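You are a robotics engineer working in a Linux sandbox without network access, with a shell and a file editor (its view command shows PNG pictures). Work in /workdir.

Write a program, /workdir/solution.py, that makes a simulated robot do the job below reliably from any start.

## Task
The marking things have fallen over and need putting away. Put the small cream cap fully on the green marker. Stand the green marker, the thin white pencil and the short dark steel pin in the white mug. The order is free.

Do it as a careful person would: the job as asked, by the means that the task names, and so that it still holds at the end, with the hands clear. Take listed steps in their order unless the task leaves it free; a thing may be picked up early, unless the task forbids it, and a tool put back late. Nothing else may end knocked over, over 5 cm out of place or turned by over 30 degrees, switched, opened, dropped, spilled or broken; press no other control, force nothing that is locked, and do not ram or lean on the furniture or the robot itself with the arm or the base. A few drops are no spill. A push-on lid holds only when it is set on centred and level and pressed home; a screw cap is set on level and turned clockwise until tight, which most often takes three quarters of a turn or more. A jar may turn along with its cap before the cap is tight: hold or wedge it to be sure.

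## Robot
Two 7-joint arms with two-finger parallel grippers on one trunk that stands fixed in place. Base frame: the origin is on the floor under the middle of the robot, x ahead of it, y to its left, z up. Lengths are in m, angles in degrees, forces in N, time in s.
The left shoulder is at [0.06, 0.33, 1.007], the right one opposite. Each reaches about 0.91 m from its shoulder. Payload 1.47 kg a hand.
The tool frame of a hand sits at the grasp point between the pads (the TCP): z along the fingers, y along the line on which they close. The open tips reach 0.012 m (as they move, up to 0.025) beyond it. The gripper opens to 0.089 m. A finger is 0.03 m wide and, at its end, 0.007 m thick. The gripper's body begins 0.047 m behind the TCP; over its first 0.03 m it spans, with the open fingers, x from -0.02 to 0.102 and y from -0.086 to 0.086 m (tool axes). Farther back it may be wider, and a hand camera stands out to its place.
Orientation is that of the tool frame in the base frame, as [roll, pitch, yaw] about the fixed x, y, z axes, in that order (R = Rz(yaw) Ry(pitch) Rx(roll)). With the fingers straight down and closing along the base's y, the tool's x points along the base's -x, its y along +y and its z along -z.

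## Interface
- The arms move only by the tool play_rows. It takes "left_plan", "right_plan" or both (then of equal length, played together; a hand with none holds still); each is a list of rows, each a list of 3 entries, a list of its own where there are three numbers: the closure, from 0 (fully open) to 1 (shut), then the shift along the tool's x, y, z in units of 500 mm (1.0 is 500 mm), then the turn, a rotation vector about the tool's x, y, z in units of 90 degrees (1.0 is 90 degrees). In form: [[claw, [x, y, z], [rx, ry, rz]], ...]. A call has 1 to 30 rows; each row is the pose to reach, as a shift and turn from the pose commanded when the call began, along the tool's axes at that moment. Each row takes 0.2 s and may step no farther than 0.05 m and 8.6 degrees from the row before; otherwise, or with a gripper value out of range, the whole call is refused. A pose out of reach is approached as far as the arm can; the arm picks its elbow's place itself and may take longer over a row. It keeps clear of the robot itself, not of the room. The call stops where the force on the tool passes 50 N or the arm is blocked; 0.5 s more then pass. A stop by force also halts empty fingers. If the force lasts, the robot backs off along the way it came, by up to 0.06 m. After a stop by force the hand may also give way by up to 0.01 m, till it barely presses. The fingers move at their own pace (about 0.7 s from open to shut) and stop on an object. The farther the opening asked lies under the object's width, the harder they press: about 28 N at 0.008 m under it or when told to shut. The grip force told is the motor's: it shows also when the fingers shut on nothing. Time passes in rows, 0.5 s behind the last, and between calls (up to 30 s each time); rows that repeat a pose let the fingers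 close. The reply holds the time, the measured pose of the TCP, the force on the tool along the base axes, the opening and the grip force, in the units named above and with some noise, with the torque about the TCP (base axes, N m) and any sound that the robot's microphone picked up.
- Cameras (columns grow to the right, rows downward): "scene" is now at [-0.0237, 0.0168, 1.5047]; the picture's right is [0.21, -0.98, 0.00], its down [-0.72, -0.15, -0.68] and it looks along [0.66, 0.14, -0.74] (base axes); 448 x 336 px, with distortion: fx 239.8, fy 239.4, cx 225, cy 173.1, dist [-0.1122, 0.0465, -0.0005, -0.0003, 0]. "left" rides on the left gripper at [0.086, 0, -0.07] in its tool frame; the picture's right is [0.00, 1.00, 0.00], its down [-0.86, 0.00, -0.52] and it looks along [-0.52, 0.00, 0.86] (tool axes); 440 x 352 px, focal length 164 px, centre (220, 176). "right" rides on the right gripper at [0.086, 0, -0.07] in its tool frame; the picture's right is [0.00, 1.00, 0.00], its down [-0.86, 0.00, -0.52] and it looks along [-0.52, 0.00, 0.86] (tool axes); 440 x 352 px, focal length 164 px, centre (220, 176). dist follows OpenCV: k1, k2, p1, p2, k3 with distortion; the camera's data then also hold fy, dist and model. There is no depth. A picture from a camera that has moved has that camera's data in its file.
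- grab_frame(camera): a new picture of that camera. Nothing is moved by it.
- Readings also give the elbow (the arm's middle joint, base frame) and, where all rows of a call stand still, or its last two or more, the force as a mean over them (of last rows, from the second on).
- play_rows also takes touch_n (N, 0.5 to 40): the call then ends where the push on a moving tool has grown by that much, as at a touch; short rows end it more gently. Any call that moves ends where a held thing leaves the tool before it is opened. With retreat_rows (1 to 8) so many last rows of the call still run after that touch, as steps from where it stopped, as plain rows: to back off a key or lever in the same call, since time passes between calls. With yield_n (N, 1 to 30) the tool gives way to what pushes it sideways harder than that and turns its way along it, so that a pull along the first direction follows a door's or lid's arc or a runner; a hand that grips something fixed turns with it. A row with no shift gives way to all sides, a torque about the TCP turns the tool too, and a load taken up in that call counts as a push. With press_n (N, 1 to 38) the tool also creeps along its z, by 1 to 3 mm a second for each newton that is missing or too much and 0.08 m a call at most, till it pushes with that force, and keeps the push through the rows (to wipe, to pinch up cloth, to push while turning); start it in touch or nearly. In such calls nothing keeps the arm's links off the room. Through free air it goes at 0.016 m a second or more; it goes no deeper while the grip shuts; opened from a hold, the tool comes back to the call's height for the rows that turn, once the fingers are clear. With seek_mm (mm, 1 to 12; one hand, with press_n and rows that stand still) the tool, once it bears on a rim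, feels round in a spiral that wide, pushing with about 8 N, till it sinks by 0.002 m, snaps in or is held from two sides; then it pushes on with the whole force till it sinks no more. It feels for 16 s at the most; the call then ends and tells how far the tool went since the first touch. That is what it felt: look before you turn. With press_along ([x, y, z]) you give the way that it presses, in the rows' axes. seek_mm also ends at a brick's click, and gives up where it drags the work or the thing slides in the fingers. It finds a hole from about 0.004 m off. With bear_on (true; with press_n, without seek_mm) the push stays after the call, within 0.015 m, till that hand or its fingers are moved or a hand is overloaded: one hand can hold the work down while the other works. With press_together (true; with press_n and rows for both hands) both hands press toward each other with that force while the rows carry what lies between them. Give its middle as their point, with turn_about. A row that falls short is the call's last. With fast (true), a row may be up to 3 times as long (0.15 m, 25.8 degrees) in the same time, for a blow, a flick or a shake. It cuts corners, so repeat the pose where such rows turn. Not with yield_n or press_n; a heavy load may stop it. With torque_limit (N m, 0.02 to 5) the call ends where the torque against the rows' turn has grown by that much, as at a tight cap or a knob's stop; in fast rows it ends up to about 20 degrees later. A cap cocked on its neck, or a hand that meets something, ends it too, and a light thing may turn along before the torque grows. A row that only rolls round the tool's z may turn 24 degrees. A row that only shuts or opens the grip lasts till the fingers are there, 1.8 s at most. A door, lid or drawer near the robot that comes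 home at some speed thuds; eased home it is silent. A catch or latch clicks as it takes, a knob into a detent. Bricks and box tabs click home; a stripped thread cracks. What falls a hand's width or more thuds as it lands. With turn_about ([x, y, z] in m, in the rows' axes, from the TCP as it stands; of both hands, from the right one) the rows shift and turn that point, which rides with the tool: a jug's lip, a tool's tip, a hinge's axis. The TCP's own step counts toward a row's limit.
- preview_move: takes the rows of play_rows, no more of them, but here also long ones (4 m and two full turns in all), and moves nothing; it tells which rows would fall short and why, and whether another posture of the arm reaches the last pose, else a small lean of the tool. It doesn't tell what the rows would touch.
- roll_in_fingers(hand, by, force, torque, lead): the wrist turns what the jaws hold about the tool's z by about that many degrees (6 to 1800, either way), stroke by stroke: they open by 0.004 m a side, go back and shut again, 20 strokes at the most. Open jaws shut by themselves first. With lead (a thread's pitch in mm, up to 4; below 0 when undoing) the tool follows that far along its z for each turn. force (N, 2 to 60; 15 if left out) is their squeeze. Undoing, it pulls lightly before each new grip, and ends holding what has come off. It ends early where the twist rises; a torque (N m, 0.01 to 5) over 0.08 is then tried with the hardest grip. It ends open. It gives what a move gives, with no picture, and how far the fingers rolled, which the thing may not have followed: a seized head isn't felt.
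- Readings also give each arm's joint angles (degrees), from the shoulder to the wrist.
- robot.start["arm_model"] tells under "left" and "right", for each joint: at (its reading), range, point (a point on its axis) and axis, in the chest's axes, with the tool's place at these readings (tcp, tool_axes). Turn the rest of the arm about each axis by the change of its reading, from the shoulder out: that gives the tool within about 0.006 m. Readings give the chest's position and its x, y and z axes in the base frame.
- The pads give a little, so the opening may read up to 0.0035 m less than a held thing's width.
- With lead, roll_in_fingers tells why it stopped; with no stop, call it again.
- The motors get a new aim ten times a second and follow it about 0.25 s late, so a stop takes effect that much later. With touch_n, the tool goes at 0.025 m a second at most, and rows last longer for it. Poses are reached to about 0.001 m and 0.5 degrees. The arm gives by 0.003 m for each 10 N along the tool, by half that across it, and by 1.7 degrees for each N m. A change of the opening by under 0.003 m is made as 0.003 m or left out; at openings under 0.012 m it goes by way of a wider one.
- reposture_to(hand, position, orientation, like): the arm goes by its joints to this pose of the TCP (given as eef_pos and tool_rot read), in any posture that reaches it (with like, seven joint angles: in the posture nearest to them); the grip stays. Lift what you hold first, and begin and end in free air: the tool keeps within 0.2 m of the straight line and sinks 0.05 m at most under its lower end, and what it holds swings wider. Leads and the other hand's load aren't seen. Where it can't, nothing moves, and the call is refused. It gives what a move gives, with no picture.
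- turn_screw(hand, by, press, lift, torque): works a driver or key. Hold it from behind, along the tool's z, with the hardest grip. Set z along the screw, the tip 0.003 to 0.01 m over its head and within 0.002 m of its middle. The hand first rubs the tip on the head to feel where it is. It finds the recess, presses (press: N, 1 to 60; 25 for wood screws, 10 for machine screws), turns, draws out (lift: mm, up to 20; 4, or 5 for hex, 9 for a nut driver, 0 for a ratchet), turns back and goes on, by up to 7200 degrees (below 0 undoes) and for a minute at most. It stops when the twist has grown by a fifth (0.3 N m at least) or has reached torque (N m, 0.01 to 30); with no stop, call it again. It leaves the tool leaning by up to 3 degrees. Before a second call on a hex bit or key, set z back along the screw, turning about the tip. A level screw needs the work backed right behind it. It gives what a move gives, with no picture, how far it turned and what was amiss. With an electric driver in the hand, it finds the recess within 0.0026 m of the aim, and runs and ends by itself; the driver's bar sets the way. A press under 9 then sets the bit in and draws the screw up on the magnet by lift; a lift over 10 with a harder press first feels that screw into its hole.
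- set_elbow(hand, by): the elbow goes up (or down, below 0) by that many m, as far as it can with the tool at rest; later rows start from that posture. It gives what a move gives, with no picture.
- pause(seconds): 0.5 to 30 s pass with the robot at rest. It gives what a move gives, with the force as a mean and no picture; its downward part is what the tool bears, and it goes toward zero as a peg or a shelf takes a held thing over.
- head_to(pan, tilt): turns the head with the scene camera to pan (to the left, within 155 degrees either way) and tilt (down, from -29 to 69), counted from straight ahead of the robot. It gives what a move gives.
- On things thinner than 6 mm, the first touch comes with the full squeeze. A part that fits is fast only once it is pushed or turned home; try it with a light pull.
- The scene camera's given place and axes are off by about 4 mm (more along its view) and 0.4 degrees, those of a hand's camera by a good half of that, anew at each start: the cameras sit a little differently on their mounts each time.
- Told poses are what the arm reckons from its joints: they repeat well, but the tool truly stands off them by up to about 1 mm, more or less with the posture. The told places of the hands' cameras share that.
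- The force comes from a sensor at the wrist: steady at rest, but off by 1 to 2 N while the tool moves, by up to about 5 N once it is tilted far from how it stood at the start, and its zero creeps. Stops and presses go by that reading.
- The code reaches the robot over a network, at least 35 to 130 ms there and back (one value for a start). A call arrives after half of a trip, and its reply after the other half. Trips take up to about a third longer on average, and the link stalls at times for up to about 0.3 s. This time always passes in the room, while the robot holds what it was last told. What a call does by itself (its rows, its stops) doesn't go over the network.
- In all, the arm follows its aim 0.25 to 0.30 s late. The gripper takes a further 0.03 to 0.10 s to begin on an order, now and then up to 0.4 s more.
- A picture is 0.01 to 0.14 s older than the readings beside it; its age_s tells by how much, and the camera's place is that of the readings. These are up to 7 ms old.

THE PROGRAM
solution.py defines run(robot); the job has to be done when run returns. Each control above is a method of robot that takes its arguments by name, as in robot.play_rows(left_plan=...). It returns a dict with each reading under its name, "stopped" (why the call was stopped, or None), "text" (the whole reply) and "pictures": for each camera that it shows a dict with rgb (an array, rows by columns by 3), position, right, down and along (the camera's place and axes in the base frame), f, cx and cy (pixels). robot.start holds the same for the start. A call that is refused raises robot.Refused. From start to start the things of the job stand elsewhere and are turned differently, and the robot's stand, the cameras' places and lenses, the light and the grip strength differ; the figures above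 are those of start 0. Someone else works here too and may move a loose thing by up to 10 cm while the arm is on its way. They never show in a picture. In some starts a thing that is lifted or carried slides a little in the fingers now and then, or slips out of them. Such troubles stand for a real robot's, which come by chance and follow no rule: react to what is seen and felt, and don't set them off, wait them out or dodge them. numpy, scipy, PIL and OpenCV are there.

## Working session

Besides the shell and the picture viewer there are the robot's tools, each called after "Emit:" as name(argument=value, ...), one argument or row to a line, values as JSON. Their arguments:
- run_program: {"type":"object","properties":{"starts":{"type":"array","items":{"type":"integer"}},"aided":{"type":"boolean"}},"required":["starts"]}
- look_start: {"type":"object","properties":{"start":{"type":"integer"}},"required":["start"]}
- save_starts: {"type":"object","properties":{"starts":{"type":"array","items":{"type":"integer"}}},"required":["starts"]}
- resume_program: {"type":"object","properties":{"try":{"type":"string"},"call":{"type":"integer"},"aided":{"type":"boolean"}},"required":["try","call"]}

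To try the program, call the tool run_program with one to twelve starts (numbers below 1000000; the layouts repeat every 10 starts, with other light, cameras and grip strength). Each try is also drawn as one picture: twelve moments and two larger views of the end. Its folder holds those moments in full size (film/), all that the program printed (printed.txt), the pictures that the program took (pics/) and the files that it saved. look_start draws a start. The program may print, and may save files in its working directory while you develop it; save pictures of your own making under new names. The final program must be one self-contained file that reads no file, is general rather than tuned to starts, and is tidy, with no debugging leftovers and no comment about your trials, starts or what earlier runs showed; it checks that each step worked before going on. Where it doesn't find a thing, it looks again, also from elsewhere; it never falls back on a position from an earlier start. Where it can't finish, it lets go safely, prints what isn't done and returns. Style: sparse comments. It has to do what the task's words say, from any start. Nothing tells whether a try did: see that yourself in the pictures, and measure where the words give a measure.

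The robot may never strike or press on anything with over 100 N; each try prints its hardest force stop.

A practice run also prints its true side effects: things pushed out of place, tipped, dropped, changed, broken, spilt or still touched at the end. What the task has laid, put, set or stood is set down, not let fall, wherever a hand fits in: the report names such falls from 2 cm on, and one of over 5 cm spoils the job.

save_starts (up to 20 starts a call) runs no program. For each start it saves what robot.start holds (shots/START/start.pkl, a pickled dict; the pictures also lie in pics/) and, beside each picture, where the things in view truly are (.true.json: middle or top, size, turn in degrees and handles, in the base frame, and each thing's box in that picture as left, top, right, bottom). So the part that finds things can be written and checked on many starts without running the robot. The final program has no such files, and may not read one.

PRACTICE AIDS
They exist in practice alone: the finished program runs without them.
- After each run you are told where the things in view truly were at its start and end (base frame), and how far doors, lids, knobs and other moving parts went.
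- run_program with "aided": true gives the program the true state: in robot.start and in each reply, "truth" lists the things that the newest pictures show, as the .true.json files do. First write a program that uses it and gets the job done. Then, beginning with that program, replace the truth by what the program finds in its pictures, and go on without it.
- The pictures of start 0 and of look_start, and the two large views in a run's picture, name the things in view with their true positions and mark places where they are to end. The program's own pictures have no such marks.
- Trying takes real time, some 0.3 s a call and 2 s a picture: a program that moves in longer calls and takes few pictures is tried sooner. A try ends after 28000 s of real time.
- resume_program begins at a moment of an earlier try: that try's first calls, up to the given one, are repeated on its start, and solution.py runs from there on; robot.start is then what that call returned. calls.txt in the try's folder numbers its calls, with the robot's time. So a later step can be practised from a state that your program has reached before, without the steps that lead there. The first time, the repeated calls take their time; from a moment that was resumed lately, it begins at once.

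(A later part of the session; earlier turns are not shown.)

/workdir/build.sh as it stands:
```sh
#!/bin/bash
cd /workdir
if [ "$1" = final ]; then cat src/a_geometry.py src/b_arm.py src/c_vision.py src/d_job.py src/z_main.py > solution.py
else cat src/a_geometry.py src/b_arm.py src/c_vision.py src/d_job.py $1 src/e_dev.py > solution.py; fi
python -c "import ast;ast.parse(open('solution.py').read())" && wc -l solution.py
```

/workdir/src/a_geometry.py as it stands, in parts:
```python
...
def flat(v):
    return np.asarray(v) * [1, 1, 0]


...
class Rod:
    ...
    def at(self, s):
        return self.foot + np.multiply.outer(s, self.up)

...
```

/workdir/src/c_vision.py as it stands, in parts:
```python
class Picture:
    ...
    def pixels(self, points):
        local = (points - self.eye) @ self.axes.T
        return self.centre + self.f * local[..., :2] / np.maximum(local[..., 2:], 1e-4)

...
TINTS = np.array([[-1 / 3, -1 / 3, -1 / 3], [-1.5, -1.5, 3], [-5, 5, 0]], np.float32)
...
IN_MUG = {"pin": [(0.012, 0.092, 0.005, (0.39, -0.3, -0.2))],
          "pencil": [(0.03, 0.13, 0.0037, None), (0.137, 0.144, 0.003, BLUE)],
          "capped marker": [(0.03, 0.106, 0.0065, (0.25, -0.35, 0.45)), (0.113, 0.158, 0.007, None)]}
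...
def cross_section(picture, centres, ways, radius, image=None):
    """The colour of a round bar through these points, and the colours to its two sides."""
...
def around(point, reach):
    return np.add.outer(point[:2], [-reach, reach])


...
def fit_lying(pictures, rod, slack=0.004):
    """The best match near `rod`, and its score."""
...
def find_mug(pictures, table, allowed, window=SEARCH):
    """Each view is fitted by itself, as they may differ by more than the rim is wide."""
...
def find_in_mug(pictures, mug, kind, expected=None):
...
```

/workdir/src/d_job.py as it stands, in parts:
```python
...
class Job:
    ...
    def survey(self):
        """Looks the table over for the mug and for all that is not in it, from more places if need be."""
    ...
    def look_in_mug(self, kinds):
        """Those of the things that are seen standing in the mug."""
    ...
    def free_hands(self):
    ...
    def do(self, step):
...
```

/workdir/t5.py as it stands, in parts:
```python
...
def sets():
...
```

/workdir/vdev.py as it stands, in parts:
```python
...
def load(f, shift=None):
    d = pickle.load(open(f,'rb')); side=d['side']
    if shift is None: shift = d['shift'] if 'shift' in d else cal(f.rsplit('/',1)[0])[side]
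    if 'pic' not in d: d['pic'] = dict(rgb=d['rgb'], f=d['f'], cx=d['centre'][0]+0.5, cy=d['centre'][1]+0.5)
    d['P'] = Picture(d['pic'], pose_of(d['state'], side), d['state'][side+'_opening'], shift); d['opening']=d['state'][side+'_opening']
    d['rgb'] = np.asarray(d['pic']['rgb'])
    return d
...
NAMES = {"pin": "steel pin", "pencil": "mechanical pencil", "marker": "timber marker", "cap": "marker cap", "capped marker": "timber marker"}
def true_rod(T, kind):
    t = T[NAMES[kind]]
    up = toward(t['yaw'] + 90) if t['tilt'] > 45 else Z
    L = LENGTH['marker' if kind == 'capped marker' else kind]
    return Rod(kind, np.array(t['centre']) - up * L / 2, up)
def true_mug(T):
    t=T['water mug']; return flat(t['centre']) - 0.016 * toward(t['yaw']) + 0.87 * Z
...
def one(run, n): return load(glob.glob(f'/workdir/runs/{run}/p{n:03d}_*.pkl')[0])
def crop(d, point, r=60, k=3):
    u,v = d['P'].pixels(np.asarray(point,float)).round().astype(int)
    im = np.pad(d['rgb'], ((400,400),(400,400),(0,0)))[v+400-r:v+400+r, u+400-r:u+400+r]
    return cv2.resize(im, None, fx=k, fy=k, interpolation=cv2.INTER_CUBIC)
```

```bash
cd /workdir && python - <<'E'
from vdev import *
import warnings; warnings.simplefilter('ignore')
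ims=[]
for n in range(1,7):
    d=one('035_start65',n); r=true_rod(d['truth'],'pin'); ims.append(crop(d,r.middle,55,2))
    inner,sides=cross_section(d['P'],r.at(np.linspace(.01,.085,8)),r.up,0.005); print(round(float(fit_lying([d['P']],r)[0]),2),[np.nanmean((inner-s)@TINTS.T,0).round(2) for s in sides])
ds=[one('035_start65',n) for n in (7,8,9)]; m=true_mug(ds[0]['truth']); s,rod=find_in_mug([d['P'] for d in ds],m,'pin'); im2=[]
for d in ds:
    r=55;k=4; c=d['P'].pixels(m+0.05*Z).round().astype(int); im=crop(d,m+0.05*Z,r,k).copy()
    for ss in (0,0.05,0.095): cv2.circle(im,tuple(map(int,(d['P'].pixels(m+rod.at(ss))-c+r+.5)*k)),3,(255,0,0),1)
    im2.append(im)
cv2.imwrite('v/a.png',np.vstack([np.hstack(ims),np.hstack(im2)])[...,::-1])
E
grep -h "find_lying find pin n=6" runs/0[23]*/log.txt | awk '{print $6}' | sort | head -14 | xargs;  grep -h "find_lying find pencil n=6" runs/0[23]*/log.txt | awk '{print $6}' | sort | head -14 | xargs; grep -h "find_lying find marker n=6" runs/0[23]*/log.txt | awk '{print $6}' | sort | head -14 | xargs
```

```text
0.86 [array([ 0.53,  0.14, -0.07], dtype=float32), array([0.18, 0.2 , 0.03], dtype=float32)]
0.66 [array([0.41, 0.16, 0.03], dtype=float32), array([0.19, 0.17, 0.05], dtype=float32)]
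0.35 [array([nan, nan, nan], dtype=float32), array([nan, nan, nan], dtype=float32)]
0.75 [array([0.09, 0.24, 0.12], dtype=float32), array([0.37, 0.25, 0.01], dtype=float32)]
0.74 [array([0.27, 0.18, 0.07], dtype=float32), array([0.36, 0.25, 0.09], dtype=float32)]
0.35 [array([nan, nan, nan], dtype=float32), array([nan, nan, nan], dtype=float32)]
0.30 0.32 0.36 0.37 0.46 0.47 0.50 0.50 0.50 0.55 0.55 0.59 0.59 0.67
0.64 0.65 0.68 0.69 0.69 0.69 0.69 0.70 0.70 0.70 0.70 0.71 0.71 0.71
0.53 0.59 0.62 0.62 0.62 0.62 0.63 0.65 0.65 0.65 0.65 0.65 0.66 0.66
```

View /workdir/v/a.png

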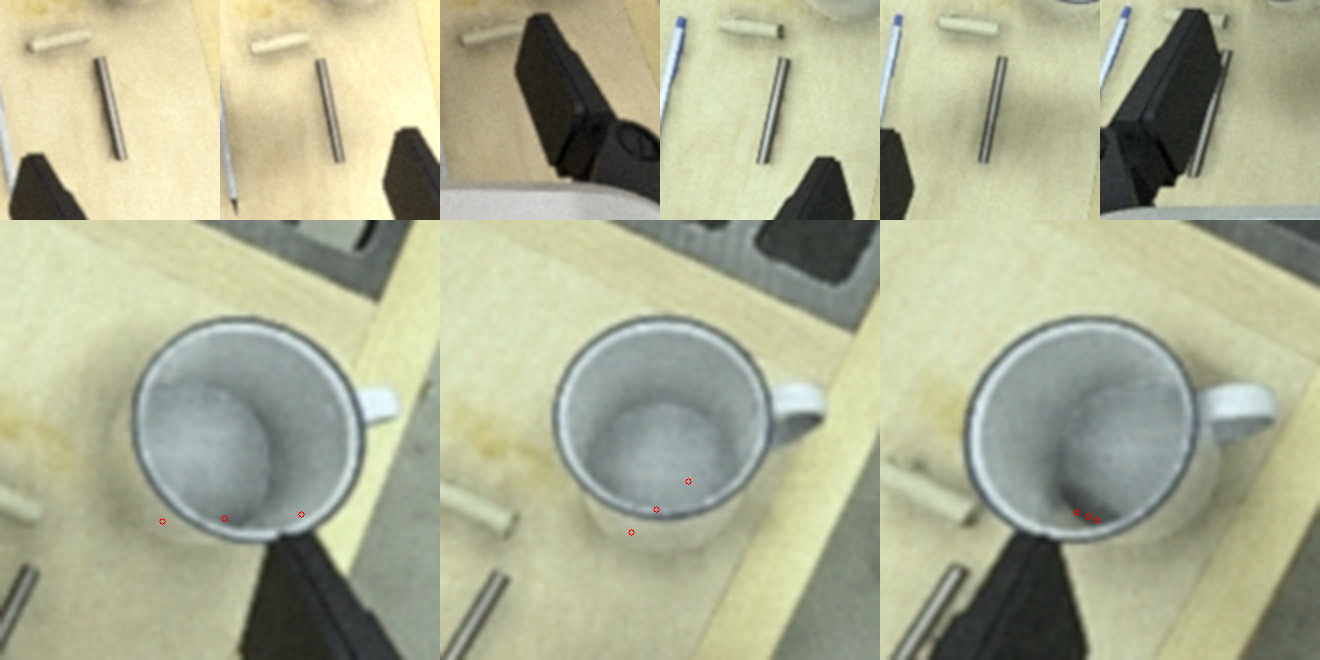

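```bash
cd /workdir && cat > /tmp/f3.py <<'E'
def FAULT(job, spy):
    def attempt(f):
        for _ in range(3):
            try: return f()
            except Setback as e:
                print(e); job.free_hands(); job.survey()
    job.survey(); attempt(lambda: job.look_in_mug(['pin', 'pencil', 'capped marker']))
    attempt(lambda: job.do('pencil')); attempt(lambda: job.look_in_mug(['pin', 'pencil', 'capped marker']))
    attempt(lambda: job.do('cap')); attempt(lambda: job.do('capped marker')); attempt(lambda: job.look_in_mug(['pin', 'pencil', 'capped marker']))
E
./build.sh /tmp/f3.py
```

```text
1488 solution.py
```

Emit:
run_program(
  starts=[74,75,76,77,78,79,80,81],
  aided=true,
)

```text
start 74: the program ran to its end; ended at 665 s after 412 calls; force stops 0; side effects: none; picture: runs/036_start74/film.png
truly, at the start (base frame, m): timber marker middle [0.521, 0.159, 0.876], turned -90.0 degrees; water mug middle [0.687, -0.006, 0.91], turned -157.0 degrees; mechanical pencil middle [0.493, 0.039, 0.874], turned -90.0 degrees; steel pin middle [0.497, -0.06, 0.875], turned -90.0 degrees; marker cap middle [0.53, -0.131, 0.897], turned -90.0 degrees
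truly, at the end (base frame, m): timber marker middle [0.706, 0.02, 0.932], turned 28.0 degrees; water mug middle [0.691, -0.004, 0.91], turned -160.0 degrees; mechanical pencil middle [0.713, 0.012, 0.927], turned 119.0 degrees; steel pin middle [0.726, 0.015, 0.921], turned -174.0 degrees; pale end board middle [0.683, 0.385, 0.879], turned -128.0 degrees
found no way down into the mug for the pin; looking again
found no way down into the mug for the pin; looking again
found no way down into the mug for the pin; looking again
the pin slipped out of the left hand; looking again

start 75: the program ran to its end; ended at 469 s after 290 calls; force stops 0; side effects: none; picture: runs/036_start75/film.png
truly, at the start (base frame, m): timber marker middle [0.471, 0.209, 0.876], turned -90.0 degrees; water mug middle [0.587, -0.067, 0.91], turned -50.0 degrees; mechanical pencil middle [0.443, 0.089, 0.874], turned -90.0 degrees; steel pin middle [0.448, -0.01, 0.875], turned -90.0 degrees; marker cap middle [0.48, -0.081, 0.897], turned -90.0 degrees
truly, at the end (base frame, m): timber marker middle [0.561, -0.066, 0.938], turned -89.0 degrees; water mug middle [0.593, -0.072, 0.91], turned -59.0 degrees; mechanical pencil middle [0.587, -0.073, 0.927], turned -175.0 degrees; steel pin middle [0.607, -0.066, 0.92], turned 147.0 degrees; marker cap middle [0.536, -0.088, 0.994], turned -58.0 degrees; pale end board middle [0.633, 0.435, 0.879], turned -128.0 degrees
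found no way down into the mug for the pin; looking again

start 76: the program ran to its end; ended at 417 s after 247 calls; force stops 0; side effects: none; picture: runs/036_start76/film.png
truly, at the start (base frame, m): timber marker middle [0.521, 0.159, 0.876], turned -90.0 degrees; water mug middle [0.659, -0.048, 0.91], turned 91.0 degrees; mechanical pencil middle [0.493, 0.039, 0.874], turned -90.0 degrees; steel pin middle [0.497, -0.06, 0.875], turned -90.0 degrees; marker cap middle [0.53, -0.131, 0.897], turned -90.0 degrees
truly, at the end (base frame, m): timber marker middle [0.647, -0.079, 0.931], turned 59.0 degrees; water mug middle [0.654, -0.05, 0.91], turned 84.0 degrees; mechanical pencil middle [0.645, -0.052, 0.928], turned -45.0 degrees; steel pin middle [0.633, -0.079, 0.921], turned 17.0 degrees; marker cap middle [0.618, -0.111, 0.98], turned 62.0 degrees; pale end board middle [0.683, 0.385, 0.879], turned -128.0 degrees
the capped marker slipped out of the right hand

start 77: the program ran to its end; ended at 427 s after 229 calls; force stops 0; side effects: none; picture: runs/036_start77/film.png
truly, at the start (base frame, m): timber marker middle [0.571, 0.159, 0.876], turned -90.0 degrees; water mug middle [0.741, 0.015, 0.91], turned 37.0 degrees; mechanical pencil middle [0.543, 0.039, 0.874], turned -90.0 degrees; steel pin middle [0.547, -0.06, 0.875], turned -90.0 degrees
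truly, at the end (base frame, m): timber marker middle [0.753, -0.005, 0.935], turned -116.0 degrees; water mug middle [0.742, 0.014, 0.91], turned 38.0 degrees; mechanical pencil middle [0.717, 0.01, 0.928], turned -127.0 degrees; steel pin middle [0.736, 0.026, 0.921], turned 51.0 degrees; pale end board middle [0.733, 0.385, 0.879], turned -128.0 degrees
the pin has moved; looking again

start 78: the program ran to its end; ended at 1187 s after 686 calls; force stops 0; side effects: none; picture: runs/036_start78/film.png
truly, at the start (base frame, m): timber marker middle [0.521, 0.159, 0.876], turned -90.0 degrees; water mug middle [0.684, -0.114, 0.91], turned 117.0 degrees; mechanical pencil middle [0.493, 0.039, 0.874], turned -90.0 degrees; steel pin middle [0.497, -0.06, 0.875], turned -90.0 degrees; marker cap middle [0.53, -0.131, 0.897], turned -90.0 degrees
truly, at the end (base frame, m): timber marker middle [0.693, -0.131, 0.93], turned -47.0 degrees; water mug middle [0.692, -0.104, 0.91], turned 115.0 degrees; mechanical pencil middle [0.704, -0.136, 0.929], turned -21.0 degrees; steel pin middle [0.511, 0.005, 0.875], turned 150.0 degrees; marker cap middle [0.672, -0.169, 0.979], turned -59.0 degrees; pale end board middle [0.683, 0.385, 0.879], turned -128.0 degrees
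the pin has moved; looking again
found no way down into the mug for the pin; looking again
found no way down into the mug for the pin; looking again
found no way down into the mug for the pin; looking again
found no way down into the mug for the pin; looking again
found no way down into the mug for the pin; looking again
found no way down into the mug for the pin; looking again
found no way down into the mug for the pin; looking again
Not done: the pin is not in the mug

start 79: the program ran to its end; ended at 410 s after 247 calls; force stops 0; side effects: none; picture: runs/036_start79/film.png
truly, at the start (base frame, m): timber marker middle [0.521, 0.109, 0.876], turned -90.0 degrees; water mug middle [0.641, -0.198, 0.91], turned -14.0 degrees; mechanical pencil middle [0.493, -0.011, 0.874], turned -90.0 degrees; steel pin middle [0.497, -0.11, 0.875], turned -90.0 degrees; marker cap middle [0.53, -0.181, 0.897], turned -90.0 degrees
truly, at the end (base frame, m): timber marker middle [0.634, -0.208, 0.931], turned 80.0 degrees; water mug middle [0.635, -0.202, 0.91], turned -17.0 degrees; mechanical pencil middle [0.624, -0.211, 0.928], turned 64.0 degrees; steel pin middle [0.611, -0.219, 0.921], turned -30.0 degrees; marker cap middle [0.652, -0.246, 0.981], turned 43.0 degrees; pale end board middle [0.683, 0.335, 0.879], turned -128.0 degrees
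the pin slipped out of the left hand; looking again

start 80: the program ran to its end; ended at 508 s after 323 calls; force stops 0; side effects: water mug was pushed out of place; picture: runs/036_start80/film.png
truly, at the start (base frame, m): timber marker middle [0.521, 0.159, 0.876], turned -90.0 degrees; water mug middle [0.679, -0.086, 0.91], turned -148.0 degrees; mechanical pencil middle [0.493, 0.039, 0.874], turned -90.0 degrees; steel pin middle [0.497, -0.06, 0.875], turned -90.0 degrees; marker cap middle [0.53, -0.131, 0.897], turned -90.0 degrees
truly, at the end (base frame, m): timber marker middle [0.685, -0.059, 0.932], turned 172.0 degrees; water mug middle [0.659, -0.074, 0.91], turned 178.0 degrees; mechanical pencil middle [0.677, -0.087, 0.928], turned 143.0 degrees; steel pin middle [0.659, -0.057, 0.92], turned 35.0 degrees; pale end board middle [0.683, 0.385, 0.879], turned -128.0 degrees; marker cap middle [0.685, -0.017, 0.982], turned 60.0 degrees
the pencil has moved
the marker slipped out of the left hand

start 81: the program ran to its end; ended at 401 s after 241 calls; force stops 0; side effects: none; picture: runs/036_start81/film.png
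truly, at the start (base frame, m): timber marker middle [0.571, 0.209, 0.876], turned -90.0 degrees; water mug middle [0.734, -0.041, 0.91], turned -142.0 degrees; mechanical pencil middle [0.543, 0.089, 0.874], turned -90.0 degrees; steel pin middle [0.547, -0.01, 0.875], turned -90.0 degrees; marker cap middle [0.58, -0.081, 0.897], turned -90.0 degrees
truly, at the end (base frame, m): timber marker middle [0.765, -0.036, 0.935], turned -68.0 degrees; water mug middle [0.744, -0.041, 0.91], turned -136.0 degrees; mechanical pencil middle [0.776, -0.034, 0.933], turned -138.0 degrees; steel pin middle [0.761, -0.011, 0.92], turned 37.0 degrees; pale end board middle [0.733, 0.435, 0.879], turned -128.0 degrees
```

```bash
cd /workdir && for r in 036_start80 036_start78; do echo == $r; grep -E "MOVED water|done stand|SETBACK|done choose_grasp pin|done lower" runs/$r/log.txt | awk '/choose_grasp pin/{p=1} p||/MOVED water/' | cut -c1-140 | head -22; done; grep -h "find_in_mug look_in_mug pin" runs/036*/log.txt | awk '$NF>70&&$NF<110{print $6}' | sort | xargs; grep -h "find_lying find pin n=[46]" runs/0[23]*/log.txt | awk '$6<0.6' | cut -d']' -f2- | sort -k5 | cut -c18-80 | head -40
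```

```text
== 036_start80
[85] MOVED water mug [0.679, -0.086, 0.91] -> [0.681, -0.084, 0.91] yaw -148.0 -147.0 tilt 0 0 let_go stand
[265] done choose_grasp pin left pin interim False cost 0.46 yaw 180
[267] done choose_grasp pin left pin interim False cost 0.46 yaw 180
[272] done lower -1.6
[284] done lower 62.7
[289] done lower 81.9
[295] done lower 62.7
[301] done lower 81.6
[306] done lower 3.6
[308] MOVED water mug [0.68, -0.084, 0.91] -> [0.676, -0.086, 0.911] yaw -148.0 -149.0 tilt 0 5 let_go stand
[309] MOVED water mug [0.676, -0.086, 0.911] -> [0.664, -0.079, 0.91] yaw -149.0 -173.0 tilt 5 0 let_go stand
[310] MOVED water mug [0.664, -0.079, 0.91] -> [0.659, -0.074, 0.91] yaw -173.0 178.0 tilt 0 0 let_go stand
[314] done stand 
== 036_start78
[48] MOVED water mug [0.684, -0.114, 0.91] -> [0.686, -0.112, 0.91] yaw 117.0 117.0 tilt 0 0 let_go stand
[176] done choose_grasp pin right pin interim False cost 0.52 yaw -180
[178] done choose_grasp pin right pin interim False cost 0.51 yaw 180
[181] SETBACK grasp the pin has moved
[207] done choose_grasp pin right pin interim False cost 0.20 yaw 11
[209] done choose_grasp pin right pin interim False cost 0.20 yaw 11
[216] done lower -0.9
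[229] done lower 27.6
[235] MOVED water mug [0.685, -0.111, 0.91] -> [0.687, -0.108, 0.91] yaw 117.0 116.0 tilt 0 0 lower g
[235] done lower 42.4
[239] done lower 47.1
[244] MOVED water mug [0.688, -0.11, 0.91] -> [0.687, -0.106, 0.91] yaw 115.0 117.0 tilt 0 0 lower g
[244] done lower 42.2
[248] MOVED water mug [0.687, -0.106, 0.91] -> [0.688, -0.111, 0.91] yaw 117.0 114.0 tilt 0 0 lower g
[248] done lower 54.7
[253] done lower 47.9
[254] SETBACK stand found no way down into the mug for the pin
[258] done lower 0.2
[276] done choose_grasp pin right pin interim False cost 0.21 yaw 60
[278] done choose_grasp pin right pin interim False cost 0.20 yaw 59
[283] done lower -1.0
[296] done lower 44.3
0.18 0.19 0.21 0.21 0.23 0.25 0.25 0.26 0.27 0.27 0.27 0.28 0.29 0.29 0.30 0.30 0.31 0.33 0.36 0.36 0.36 0.38 0.39 0.41
pin n=6 0.30 err [-273.   130.7  -45.5] tilt 15 hd 2/-62
pin n=6 0.32 err [ 76.3 285.  -45.5] tilt 162 hd 7/131
pin n=6 0.36 err [-6.5  1.9  0.7] tilt 90 hd 3/0
pin n=6 0.37 err [ 83.  286.7 -45.5] tilt 162 hd 4/131
pin n=6 0.46 err [1.  0.5 0.7] tilt 90 hd 0/0
pin n=6 0.47 err [ 1.  -0.4  0.7] tilt 90 hd 0/0
pin n=6 0.50 err [ 1.  -0.4  0.6] tilt 90 hd 0/0
pin n=6 0.50 err [ 1.3 -0.4  0.4] tilt 90 hd 0/0
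pin n=6 0.50 err [1.  0.2 0.5] tilt 90 hd 0/0
pin n=4 0.50 err [105.7 391.5 -45.5] tilt 162 hd 92/131
pin n=6 0.55 err [ 0.6 -0.4  0.7] tilt 90 hd 64/-117
pin n=6 0.55 err [ 1.3 -0.6  0.7] tilt 90 hd 0/0
pin n=6 0.59 err [ 1.8 -0.3  0.1] tilt 90 hd 0/0
pin n=6 0.59 err [1.5 0.2 0.5] tilt 90 hd 0/0
```

```bash
cd /workdir && cat > mk_sets.py <<'E'
from vdev import *
import itertools
out=[]
for run in sorted(glob.glob('runs/024_*')+glob.glob('runs/03[0-9]_*')):
    fs=sorted(glob.glob(run+'/p*.pkl')); seen=set()
    for tag,g in itertools.groupby(fs,key=lambda f:f.split('_',2)[-1][:-4]):
        g=list(g); sets=[]
        if tag=='look_in_mug': sets=[g[i:i+3] for i in range(0,len(g)-2,3)]
        if tag=='stand' and len(g)>=4: sets=[g[-2:]]
        for s in sets:
            ds=[pickle.load(open(f,'rb')) for f in s]; d=ds[-1]; T=d['truth']
            if len(s)==2 and (d['loads'] or ds[0]['loads'] or d['side']==ds[0]['side']): continue
            m=true_mug(T)
            lab={k:bool(np.linalg.norm(flat(T[NAMES[k]]['centre']-m))<0.04 and T[NAMES[k]]['centre'][2]>0.9) for k in IN_MUG}
            key=(len(s),tuple(lab.values()))
            if key in seen: continue
            seen.add(key)
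            mug=find_mug([load(f)['P'] for f in (s if len(s)==3 else s[:1])],d['table'],lambda p:p[...,2]>0,around(m,0.02))[1]
            out.append((s,mug,lab))
pickle.dump(out,open('/tmp/sets.pkl','wb'))
from collections import Counter
print(Counter((len(s),tuple(l.values())) for s,m,l in out))
E
python -W ignore mk_sets.py; python -W ignore - <<'E'
from vdev import *
S=pickle.load(open('/tmp/sets.pkl','rb'))
R=[]
for s,m,l in S:
    if len(s)==3:
        ds=[load(f) for f in s]; sc,rod=find_in_mug([d['P'] for d in ds],m,'pin'); R.append((l['pin'],float(sc),ds,m,rod,s[0]))
pos=sorted([r for r in R if r[0]],key=lambda r:r[1])[:4]; neg=sorted([r for r in R if not r[0]],key=lambda r:-r[1])[:4]
rows=[]
for a,b in zip(pos,neg):
    row=[]
    for _,sc,ds,m,rod,f in (a,b):
        print(f,round(sc,2))
        for d in ds:
            r=40;k=3; c=d['P'].pixels(m+0.06*Z).round().astype(int); im=crop(d,m+0.06*Z,r,k).copy()
            for ss in (0,0.05,0.095): cv2.circle(im,tuple(map(int,(d['P'].pixels(m+rod.at(ss))-c+r+.5)*k)),2,(255,0,0),1)
            row.append(im)
    rows.append(np.hstack(row))
cv2.imwrite('v/a.png',np.vstack(rows)[...,::-1])
E
```

```text
Counter({(2, (True, True, True)): 39, (3, (True, True, True)): 39, (2, (True, False, False)): 37, (2, (True, True, False)): 37, (3, (False, False, False)): 9, (2, (False, True, False)): 9, (2, (False, True, True)): 9, (3, (False, True, True)): 9, (3, (False, True, False)): 8, (3, (True, True, False)): 5, (3, (True, False, False)): 1, (2, (True, False, True)): 1, (3, (True, False, True)): 1})
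runs/031_start63/p050_look_in_mug.pkl 0.18
runs/036_start80/p067_look_in_mug.pkl 0.42
runs/030_start41/p051_look_in_mug.pkl 0.2
runs/036_start74/p039_look_in_mug.pkl 0.41
runs/030_start43/p042_look_in_mug.pkl 0.24
runs/036_start80/p007_look_in_mug.pkl 0.38
runs/034_start73/p063_look_in_mug.pkl 0.24
runs/036_start78/p017_look_in_mug.pkl 0.36
```

View /workdir/v/a.png

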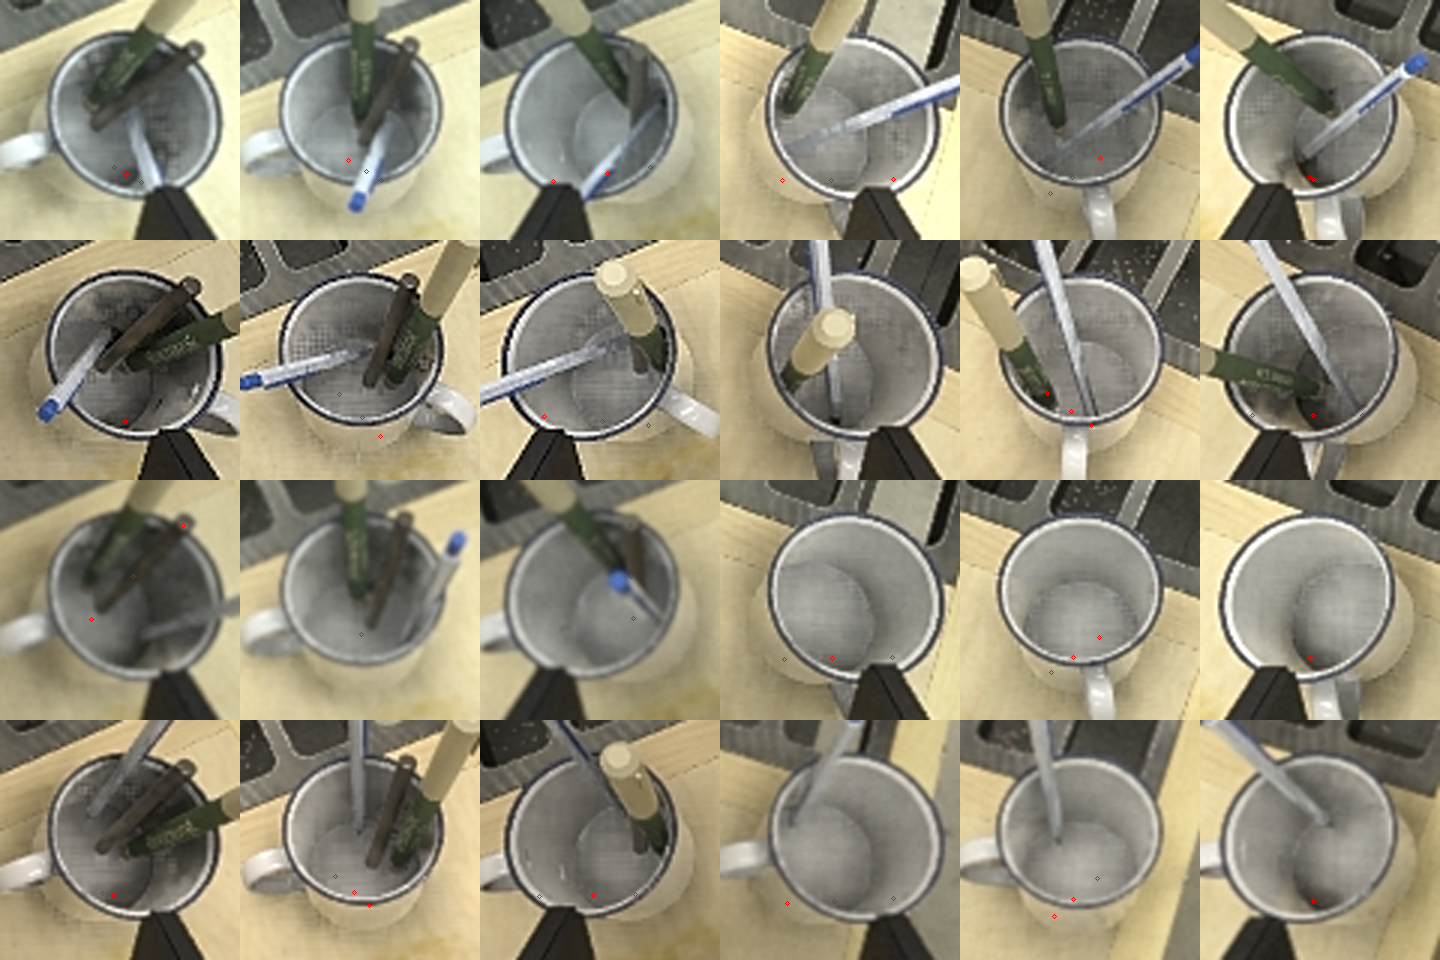

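```bash
cd /workdir && ls && wc -l src/* && cat src/a_geometry.py src/b_arm.py
```

```text
build.sh
dev.py
ed.py
exp1.py
exp2.py
exp3.py
exp4.py
fl.sh
lg.sh
lib.py
mk_sets.py
pics
rel.sh
res.sh
runs
shots
solution.py
src
src_v1
start0
t1.py
t10.py
t11.py
t12.py
t13.py
t14.py
t2.py
t3.py
t4.py
t5.py
t6.py
t7.py
t7v.py
t8.py
t9.py
tv.py
tv2.py
v
vdev.py
  162 src/a_geometry.py
  175 src/b_arm.py
  371 src/c_vision.py
  658 src/d_job.py
  113 src/e_dev.py
    4 src/z_main.py
 1483 total
"""Caps the green marker and stands it, the pencil and the steel pin in the mug."""
from collections import Counter, defaultdict
from contextlib import suppress
from dataclasses import dataclass
from functools import lru_cache, partial
from itertools import product

import cv2
import numpy as np
from scipy import ndimage
from scipy.spatial.transform import Rotation

X, Y, Z = np.eye(3)

OPEN = 0.089
TIP = 0.0248  # how far the nearly shut fingertips reach beyond the TCP
CAMERA = np.array([0.086, 0, -0.07])
CAMERA_AXES = np.array([[0, 1, 0], [-0.8558, 0, -0.5173], [-0.5173, 0, 0.8558]])
LENGTH = {"pin": 0.095, "pencil": 0.146, "marker": 0.141, "capped marker": 0.164, "cap": 0.055}
RADIUS = {"pin": 0.005, "pencil": 0.0037, "marker": 0.0065, "capped marker": 0.007, "cap": 0.007}
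JAWS = {kind: 2 * radius + (0.02 if kind == "cap" else 0.014) for kind, radius in RADIUS.items()}
SEAT = 0.032  # how far the cap goes over the marker's tip
LEAN = {"pin": 15, "pencil": 6, "capped marker": 7}  # steep enough not to slide in the mug
RELEASE = {"pin": JAWS["pin"], "pencil": 0.045, "capped marker": 0.045}
# Where things are gripped, from their foot. The rib near the cap's end must stay clear of the pads: it hangs on them.
HOLDS = {"pin": [0.091], "pencil": [0.12, 0.11], "capped marker": [0.121, 0.114], "marker": [0.068, 0.06], "cap": [0.04]}
MUG_HEIGHT, MUG_FLOOR, MUG_INNER, MUG_OUTER, MUG_HANDLE = 0.080, 0.004, 0.038, 0.043, 0.076
GAP = 0.017  # between tip and cap while they are lined up
RISE = (MUG_HEIGHT + 0.03) * Z  # from the mug's floor to clear above its rim
# Where the hands look the table over from, as (x, y to their own side, tilt); later sets if something is missing.
VIEWS = [[(0.44, 0.19, 35), (0.44, 0.05, 35), (0.5, 0.11, 50)], [(0.38, 0.12, 15), (0.56, 0.06, 40)],
         [(0.42, 0.3, 25), (0.56, 0.26, 45)]]
EASY = np.array([14, -43, -18, 125, -4, 61, -21.0])  # a posture far from the ends of all joints
MUG_MATCH, STOOD_MATCH = 0.34, 0.22
PATIENCE = 8


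def unit(v):
    return np.asarray(v, float) / np.linalg.norm(v)


def turn(axis, degrees):
    return Rotation.from_rotvec(unit(axis) * np.radians(degrees)).as_matrix()


def swing(a, b):
    """The smallest rotation that takes direction a to b."""
    axis = np.cross(a, b)
    if np.linalg.norm(axis) < 1e-9:
        return np.eye(3) if a @ b > 0 else turn(np.cross(a, [0.3, 0.5, 0.8]), 180)
    return turn(axis, angle(a, b))


def angle(a, b):
    return np.degrees(np.arctan2(np.linalg.norm(np.cross(a, b)), np.dot(a, b)))


def heading(v):
    return np.degrees(np.arctan2(v[1], v[0]))


def toward(degrees):
    return np.array([np.cos(np.radians(degrees)), np.sin(np.radians(degrees)), 0.0])


def flat(v):
    return np.asarray(v) * [1, 1, 0]


def aim(yaw, tilt=0.0):
    """Fingers down with the camera on the side `yaw`, then raised toward that side by `tilt`."""
    return turn(Z, yaw) @ turn(Y, -tilt) @ np.diag([1.0, -1.0, -1.0])


@dataclass
class Pose:
    p: np.ndarray
    R: np.ndarray

    def moved(self, shift):
        return Pose(self.p + shift, self.R)

    def to_base(self, points):
        return points @ self.R.T + self.p


@dataclass
class Rod:
    """A thin thing. Its foot is the pencil's point, the marker's butt or the cap's mouth."""
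    kind: str
    foot: np.ndarray
    up: np.ndarray

    def at(self, s):
        return self.foot + np.multiply.outer(s, self.up)

    @property
    def top(self):
        return self.at(LENGTH[self.kind])

    @property
    def middle(self):
        return self.at(LENGTH[self.kind] / 2)

    @property
    def upright(self):
        return abs(self.up[2]) > 0.7

    def points(self):
        return self.at(np.linspace(0, LENGTH[self.kind], 16))

    def flipped(self):
        return Rod(self.kind, self.top, -self.up)

    def in_tool(self, pose):
        return Rod(self.kind, pose.R.T @ (self.foot - pose.p), pose.R.T @ self.up)

    def in_base(self, pose):
        return Rod(self.kind, pose.to_base(self.foot), pose.R @ self.up)

    def distance(self, points):
        return segment_distance(points, self.foot, self.top) - RADIUS[self.kind]


def segment_distance(points, a, b):
    t = np.clip((points - a) @ (b - a) / ((b - a) @ (b - a)), 0, 1)
    return np.linalg.norm(points - a - t[..., None] * (b - a), axis=-1)


def ring_distance(points, centre, inner, outer, height):
    """Distance to a tube that stands at `centre`."""
    d = points - centre
    r = np.hypot(d[..., 0], d[..., 1])
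    side, above = np.maximum(r - outer, inner - r), d[..., 2] - height
    return np.hypot(np.maximum(side, 0), np.maximum(above, 0)) + np.minimum(np.maximum(side, above), 0)


def hand_boxes(opening):
    """The hand as boxes in its tool frame: (x from, x to, y from, y to, z from, z to)."""
    w = opening / 2
    tip = TIP if opening < 0.06 else 0.015
    boxes = [(-0.022, 0.022, -0.045, 0.045, -0.075, -0.047), (-0.038, 0.038, -0.052, 0.052, -0.2, -0.075),
             (0.03, 0.103, -0.016, 0.016, -0.1, -0.052)]
    for s in (-1, 1):
        boxes += [(-0.016, 0.016, s * w, s * (w + 0.008), tip - 0.025, tip),
                  (-0.016, 0.016, s * w, s * (w + 0.017), tip - 0.05, tip - 0.025),
                  (-0.02, 0.02, s * w / 2, s * (0.05 + 0.8 * w), -0.09, tip - 0.05)]
    return boxes


@lru_cache(maxsize=64)
def hand_points(opening):
    points = []
    for box in hand_boxes(opening):
        step = 0.01 if box[5] > 0.01 else 0.022
        spans = [np.linspace(a, b, 2 + int(abs(b - a) / step)) for a, b in zip(box[::2], box[1::2])]
        points += product(*spans)
    # The offset wrist joint may hang out to any side.
    points += [0.12 * toward(a) - 0.25 * Z for a in range(0, 360, 30)]
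    return np.array(points)


class Setback(Exception):
    """A step did not work; look again and try anew."""


class NotFound(Setback):
    pass


class Arm:
    def __init__(self, robot, state, side):
        self.robot, self.state, self.side = robot, state, side
        self.sign = 1 if side == "left" else -1
        self.model = {name: np.array(value) for name, value in robot.start["arm_model"][side].items()}
        self.shoulder = state["chest position"] + self.model["point"][0]
        self.asked = self.read("opening")
        self.load = None
        self.heard = ""
        self.shifts = []
        self.missed = []

    def read(self, name):
        return self.state[f"{self.side}_{name}"]

    @property
    def pose(self):
        R = Rotation.from_euler("xyz", self.read("tool_rot"), degrees=True).as_matrix()
        return Pose(np.array(self.read("eef_pos")), R)

    @property
    def held(self):
        return self.load.in_base(self.pose)

    def outline(self):
        points = hand_points(self.read("opening"))
        return points if self.load is None else np.vstack([points, self.load.points()])

    def picture(self, reply):
        data, opening = reply["pictures"][self.side], self.read("opening")
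        if opening > 0.085 and len(self.shifts) < 3:
            self.shifts.append(camera_shift(Picture(data, self.pose, opening), opening))
        return Picture(data, self.pose, opening, np.median(self.shifts or [np.zeros(3)], axis=0))

    def look(self):
        return self.picture(self.robot.grab_frame(camera=self.side))

    def distance(self, points, pose=None):
        """From this arm as it stands, or as it would with the hand at `pose`."""
        elbow = np.array(self.read("elbow")) if pose is None else self.shoulder + [0.15, 0, 0.25]
        pose = pose or self.pose
        wrist = pose.to_base(-0.25 * Z)
        parts = [(pose.p, pose.to_base(-0.06 * Z), 0.03), (pose.to_base(-0.08 * Z), wrist, 0.06),
                 (pose.to_base(-0.08 * Z), pose.to_base(CAMERA), 0.025), (wrist, elbow, 0.09),
                 (pose.to_base(-0.05 * Z + 0.05 * Y), pose.to_base(-0.05 * Z - 0.05 * Y), 0.03)]
        if self.load is not None:
            parts.append((pose.to_base(self.load.foot), pose.to_base(self.load.top), 0.008))
        return np.min([segment_distance(points, a, b) - r for a, b, r in parts], axis=0)

    def spare_reach(self, pose):
        z = pose.R[:, 2]
        d = pose.p - 0.247 * z - self.shoulder
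        return 0.64 - np.hypot(d @ z, np.linalg.norm(np.cross(d, z)) - 0.076)

    def untwisted(self, p, z):
        """The orientation with the fingers along z and the last joint near the middle of its range."""
        R = aim(heading(p - self.shoulder), 45)
        return swing(R[:, 2], z) @ R

    def twist(self, pose):
        return heading(self.untwisted(pose.p, pose.R[:, 2]).T @ pose.R[:, 0])

    def posed(self, joints):
        """The tool's pose and the elbow's place at these joint angles."""
        model = self.model
        p, R, elbow = model["tcp"], model["tool_axes"].T, model["point"][3]
        turns = Rotation.from_rotvec(model["axis"] * np.radians(joints - model["at"])[:, None]).as_matrix()
        for k, (T, point) in reversed(list(enumerate(zip(turns, model["point"])))):
            p, R, elbow = T @ (p - point) + point, T @ R, T @ (elbow - point) + point if k < 3 else elbow
        return Pose(p + self.state["chest position"], R), elbow + self.state["chest position"]

    def reposture(self, joints):
        pose, _ = self.posed(joints)
        orientation = Rotation.from_matrix(pose.R).as_euler("xyz", degrees=True)
        self.take(self.robot.reposture_to(hand=self.side, position=pose.p.tolist(), orientation=orientation.tolist(),
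                                          like=joints.tolist()))

    def wound_up(self):
        """Whether shoulder or wrist have flipped over, toward the ends of their ranges."""
        joints = self.read("joint angles")
        return max(abs(joints[0]), abs(joints[2]), abs(joints[4])) > 100 or joints[5] < 0

    def strain(self, pose):
        """0 for an easy pose, 1 and more where the arm is unlikely to get."""
        outward = unit(flat(pose.p - self.shoulder))
        missed = sum(np.linalg.norm(m.p - pose.p) < 0.15 and np.abs(m.R - pose.R).max() < 0.3 for m in self.missed)
        return (missed + max(0, 1 - self.spare_reach(pose) / 0.03) + max(0, abs(self.twist(pose)) - 140) / 25
                + max(0, angle(pose.R[:, 2], unit(outward - 1.5 * Z)) - 50) / 25)

    def line(self, a, b, step=0.035):
        """Poses from a to b, turning the way round that the last joint allows."""
        ta, tb = self.twist(a), self.twist(b)
        za, zb = a.R[:, 2], b.R[:, 2]
        tilt = Rotation.from_matrix(swing(za, zb)).as_rotvec()
        sweep = angle(za, zb) + abs(tb - ta + heading(a.p - self.shoulder) - heading(b.p - self.shoulder))
        n = int(np.ceil(max(np.linalg.norm(b.p - a.p) / step, sweep / 6.5, 1)))
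        poses = []
        for t in np.linspace(0, 1, n + 1)[1:]:
            p = a.p + t * (b.p - a.p)
            z = Rotation.from_rotvec(t * tilt).apply(za)
            poses.append(Pose(p, self.untwisted(p, z) @ turn(Z, ta + t * (tb - ta))))
        return poses

    def play(self, poses, **options):
        """Runs through the poses; tells why the arm stopped early, or None."""
        start = self.pose
        rows, last = [], start
        for pose in poses:
            step = Rotation.from_matrix(last.R.T @ pose.R).as_rotvec()
            n = int(np.ceil(max(np.degrees(np.linalg.norm(step)) / 8, np.linalg.norm(pose.p - last.p) / 0.045, 1)))
            rows += [Pose(last.p + (pose.p - last.p) * k / n, last.R @ Rotation.from_rotvec(step * k / n).as_matrix())
                     for k in range(1, n + 1)]
            last = pose
        turns = [Rotation.from_matrix(start.R.T @ r.R).as_rotvec(degrees=True) for r in rows[:30]]
        count = next((k for k, w in enumerate(turns) if np.linalg.norm(w) > 165), len(turns))
        stopped = self.send([(start.R.T @ (r.p - start.p), w) for r, w in zip(rows[:count], turns)], **options)
        if stopped or count == len(rows) or np.linalg.norm(self.pose.p - rows[count - 1].p) > 0.02:
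            return stopped
        return self.play(rows[count:], **options)

    def travel(self, poses):
        """Plays a free move in parts and keeps the elbow up, which sinks while the hand is near level."""
        while poses:
            count = next((k for k, pose in enumerate(poses) if k >= 8 and pose.R[2, 2] > -0.5), len(poses))
            stopped = self.play(poses[:count])
            if stopped or np.linalg.norm(self.pose.p - poses[count - 1].p) > 0.02:
                return stopped
            sunk, poses = self.shoulder[2] + 0.16 - self.read("elbow")[2], poses[count:]
            if sunk > 0 and self.pose.R[2, 2] > -0.6:
                with suppress(self.robot.Refused):
                    self.take(self.robot.set_elbow(hand=self.side, by=sunk + 0.08))

    def send(self, rows, **options):
        closure = float(np.clip(1 - self.asked / OPEN, 0, 1))
        plan = [[closure, (np.asarray(d) / 0.5).tolist(), (np.asarray(w) / 90).tolist()] for d, w in rows]
        return self.take(self.robot.play_rows(**{f"{self.side}_plan": plan}, **options))

    def take(self, reply):
        self.state.update(reply)
        self.heard = str(reply.get("heard", ""))
        return reply["stopped"]

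    def slide(self, shift, step=0.02, **options):
        """A straight move from the commanded pose."""
        d = self.pose.R.T @ shift
        n = int(np.clip(np.ceil(np.linalg.norm(d) / step), 1, 30))
        return self.send([(d * k / n, np.zeros(3)) for k in range(1, n + 1)], **options)

    def settle(self, goal):
        for _ in range(2):
            pose = self.pose
            there = np.linalg.norm(goal.p - pose.p) < 0.0008 and np.abs(goal.R - pose.R).max() < 0.01
            if there or self.play([goal]):
                return

    def grip(self, opening):
        if opening == self.asked:
            return
        self.asked = opening
        if opening > 0:
            self.load = None
        self.send([(np.zeros(3), np.zeros(3))] * 3)

    def holds(self, kind):
        return abs(self.read("opening") - 2 * RADIUS[kind]) < 0.0035
```

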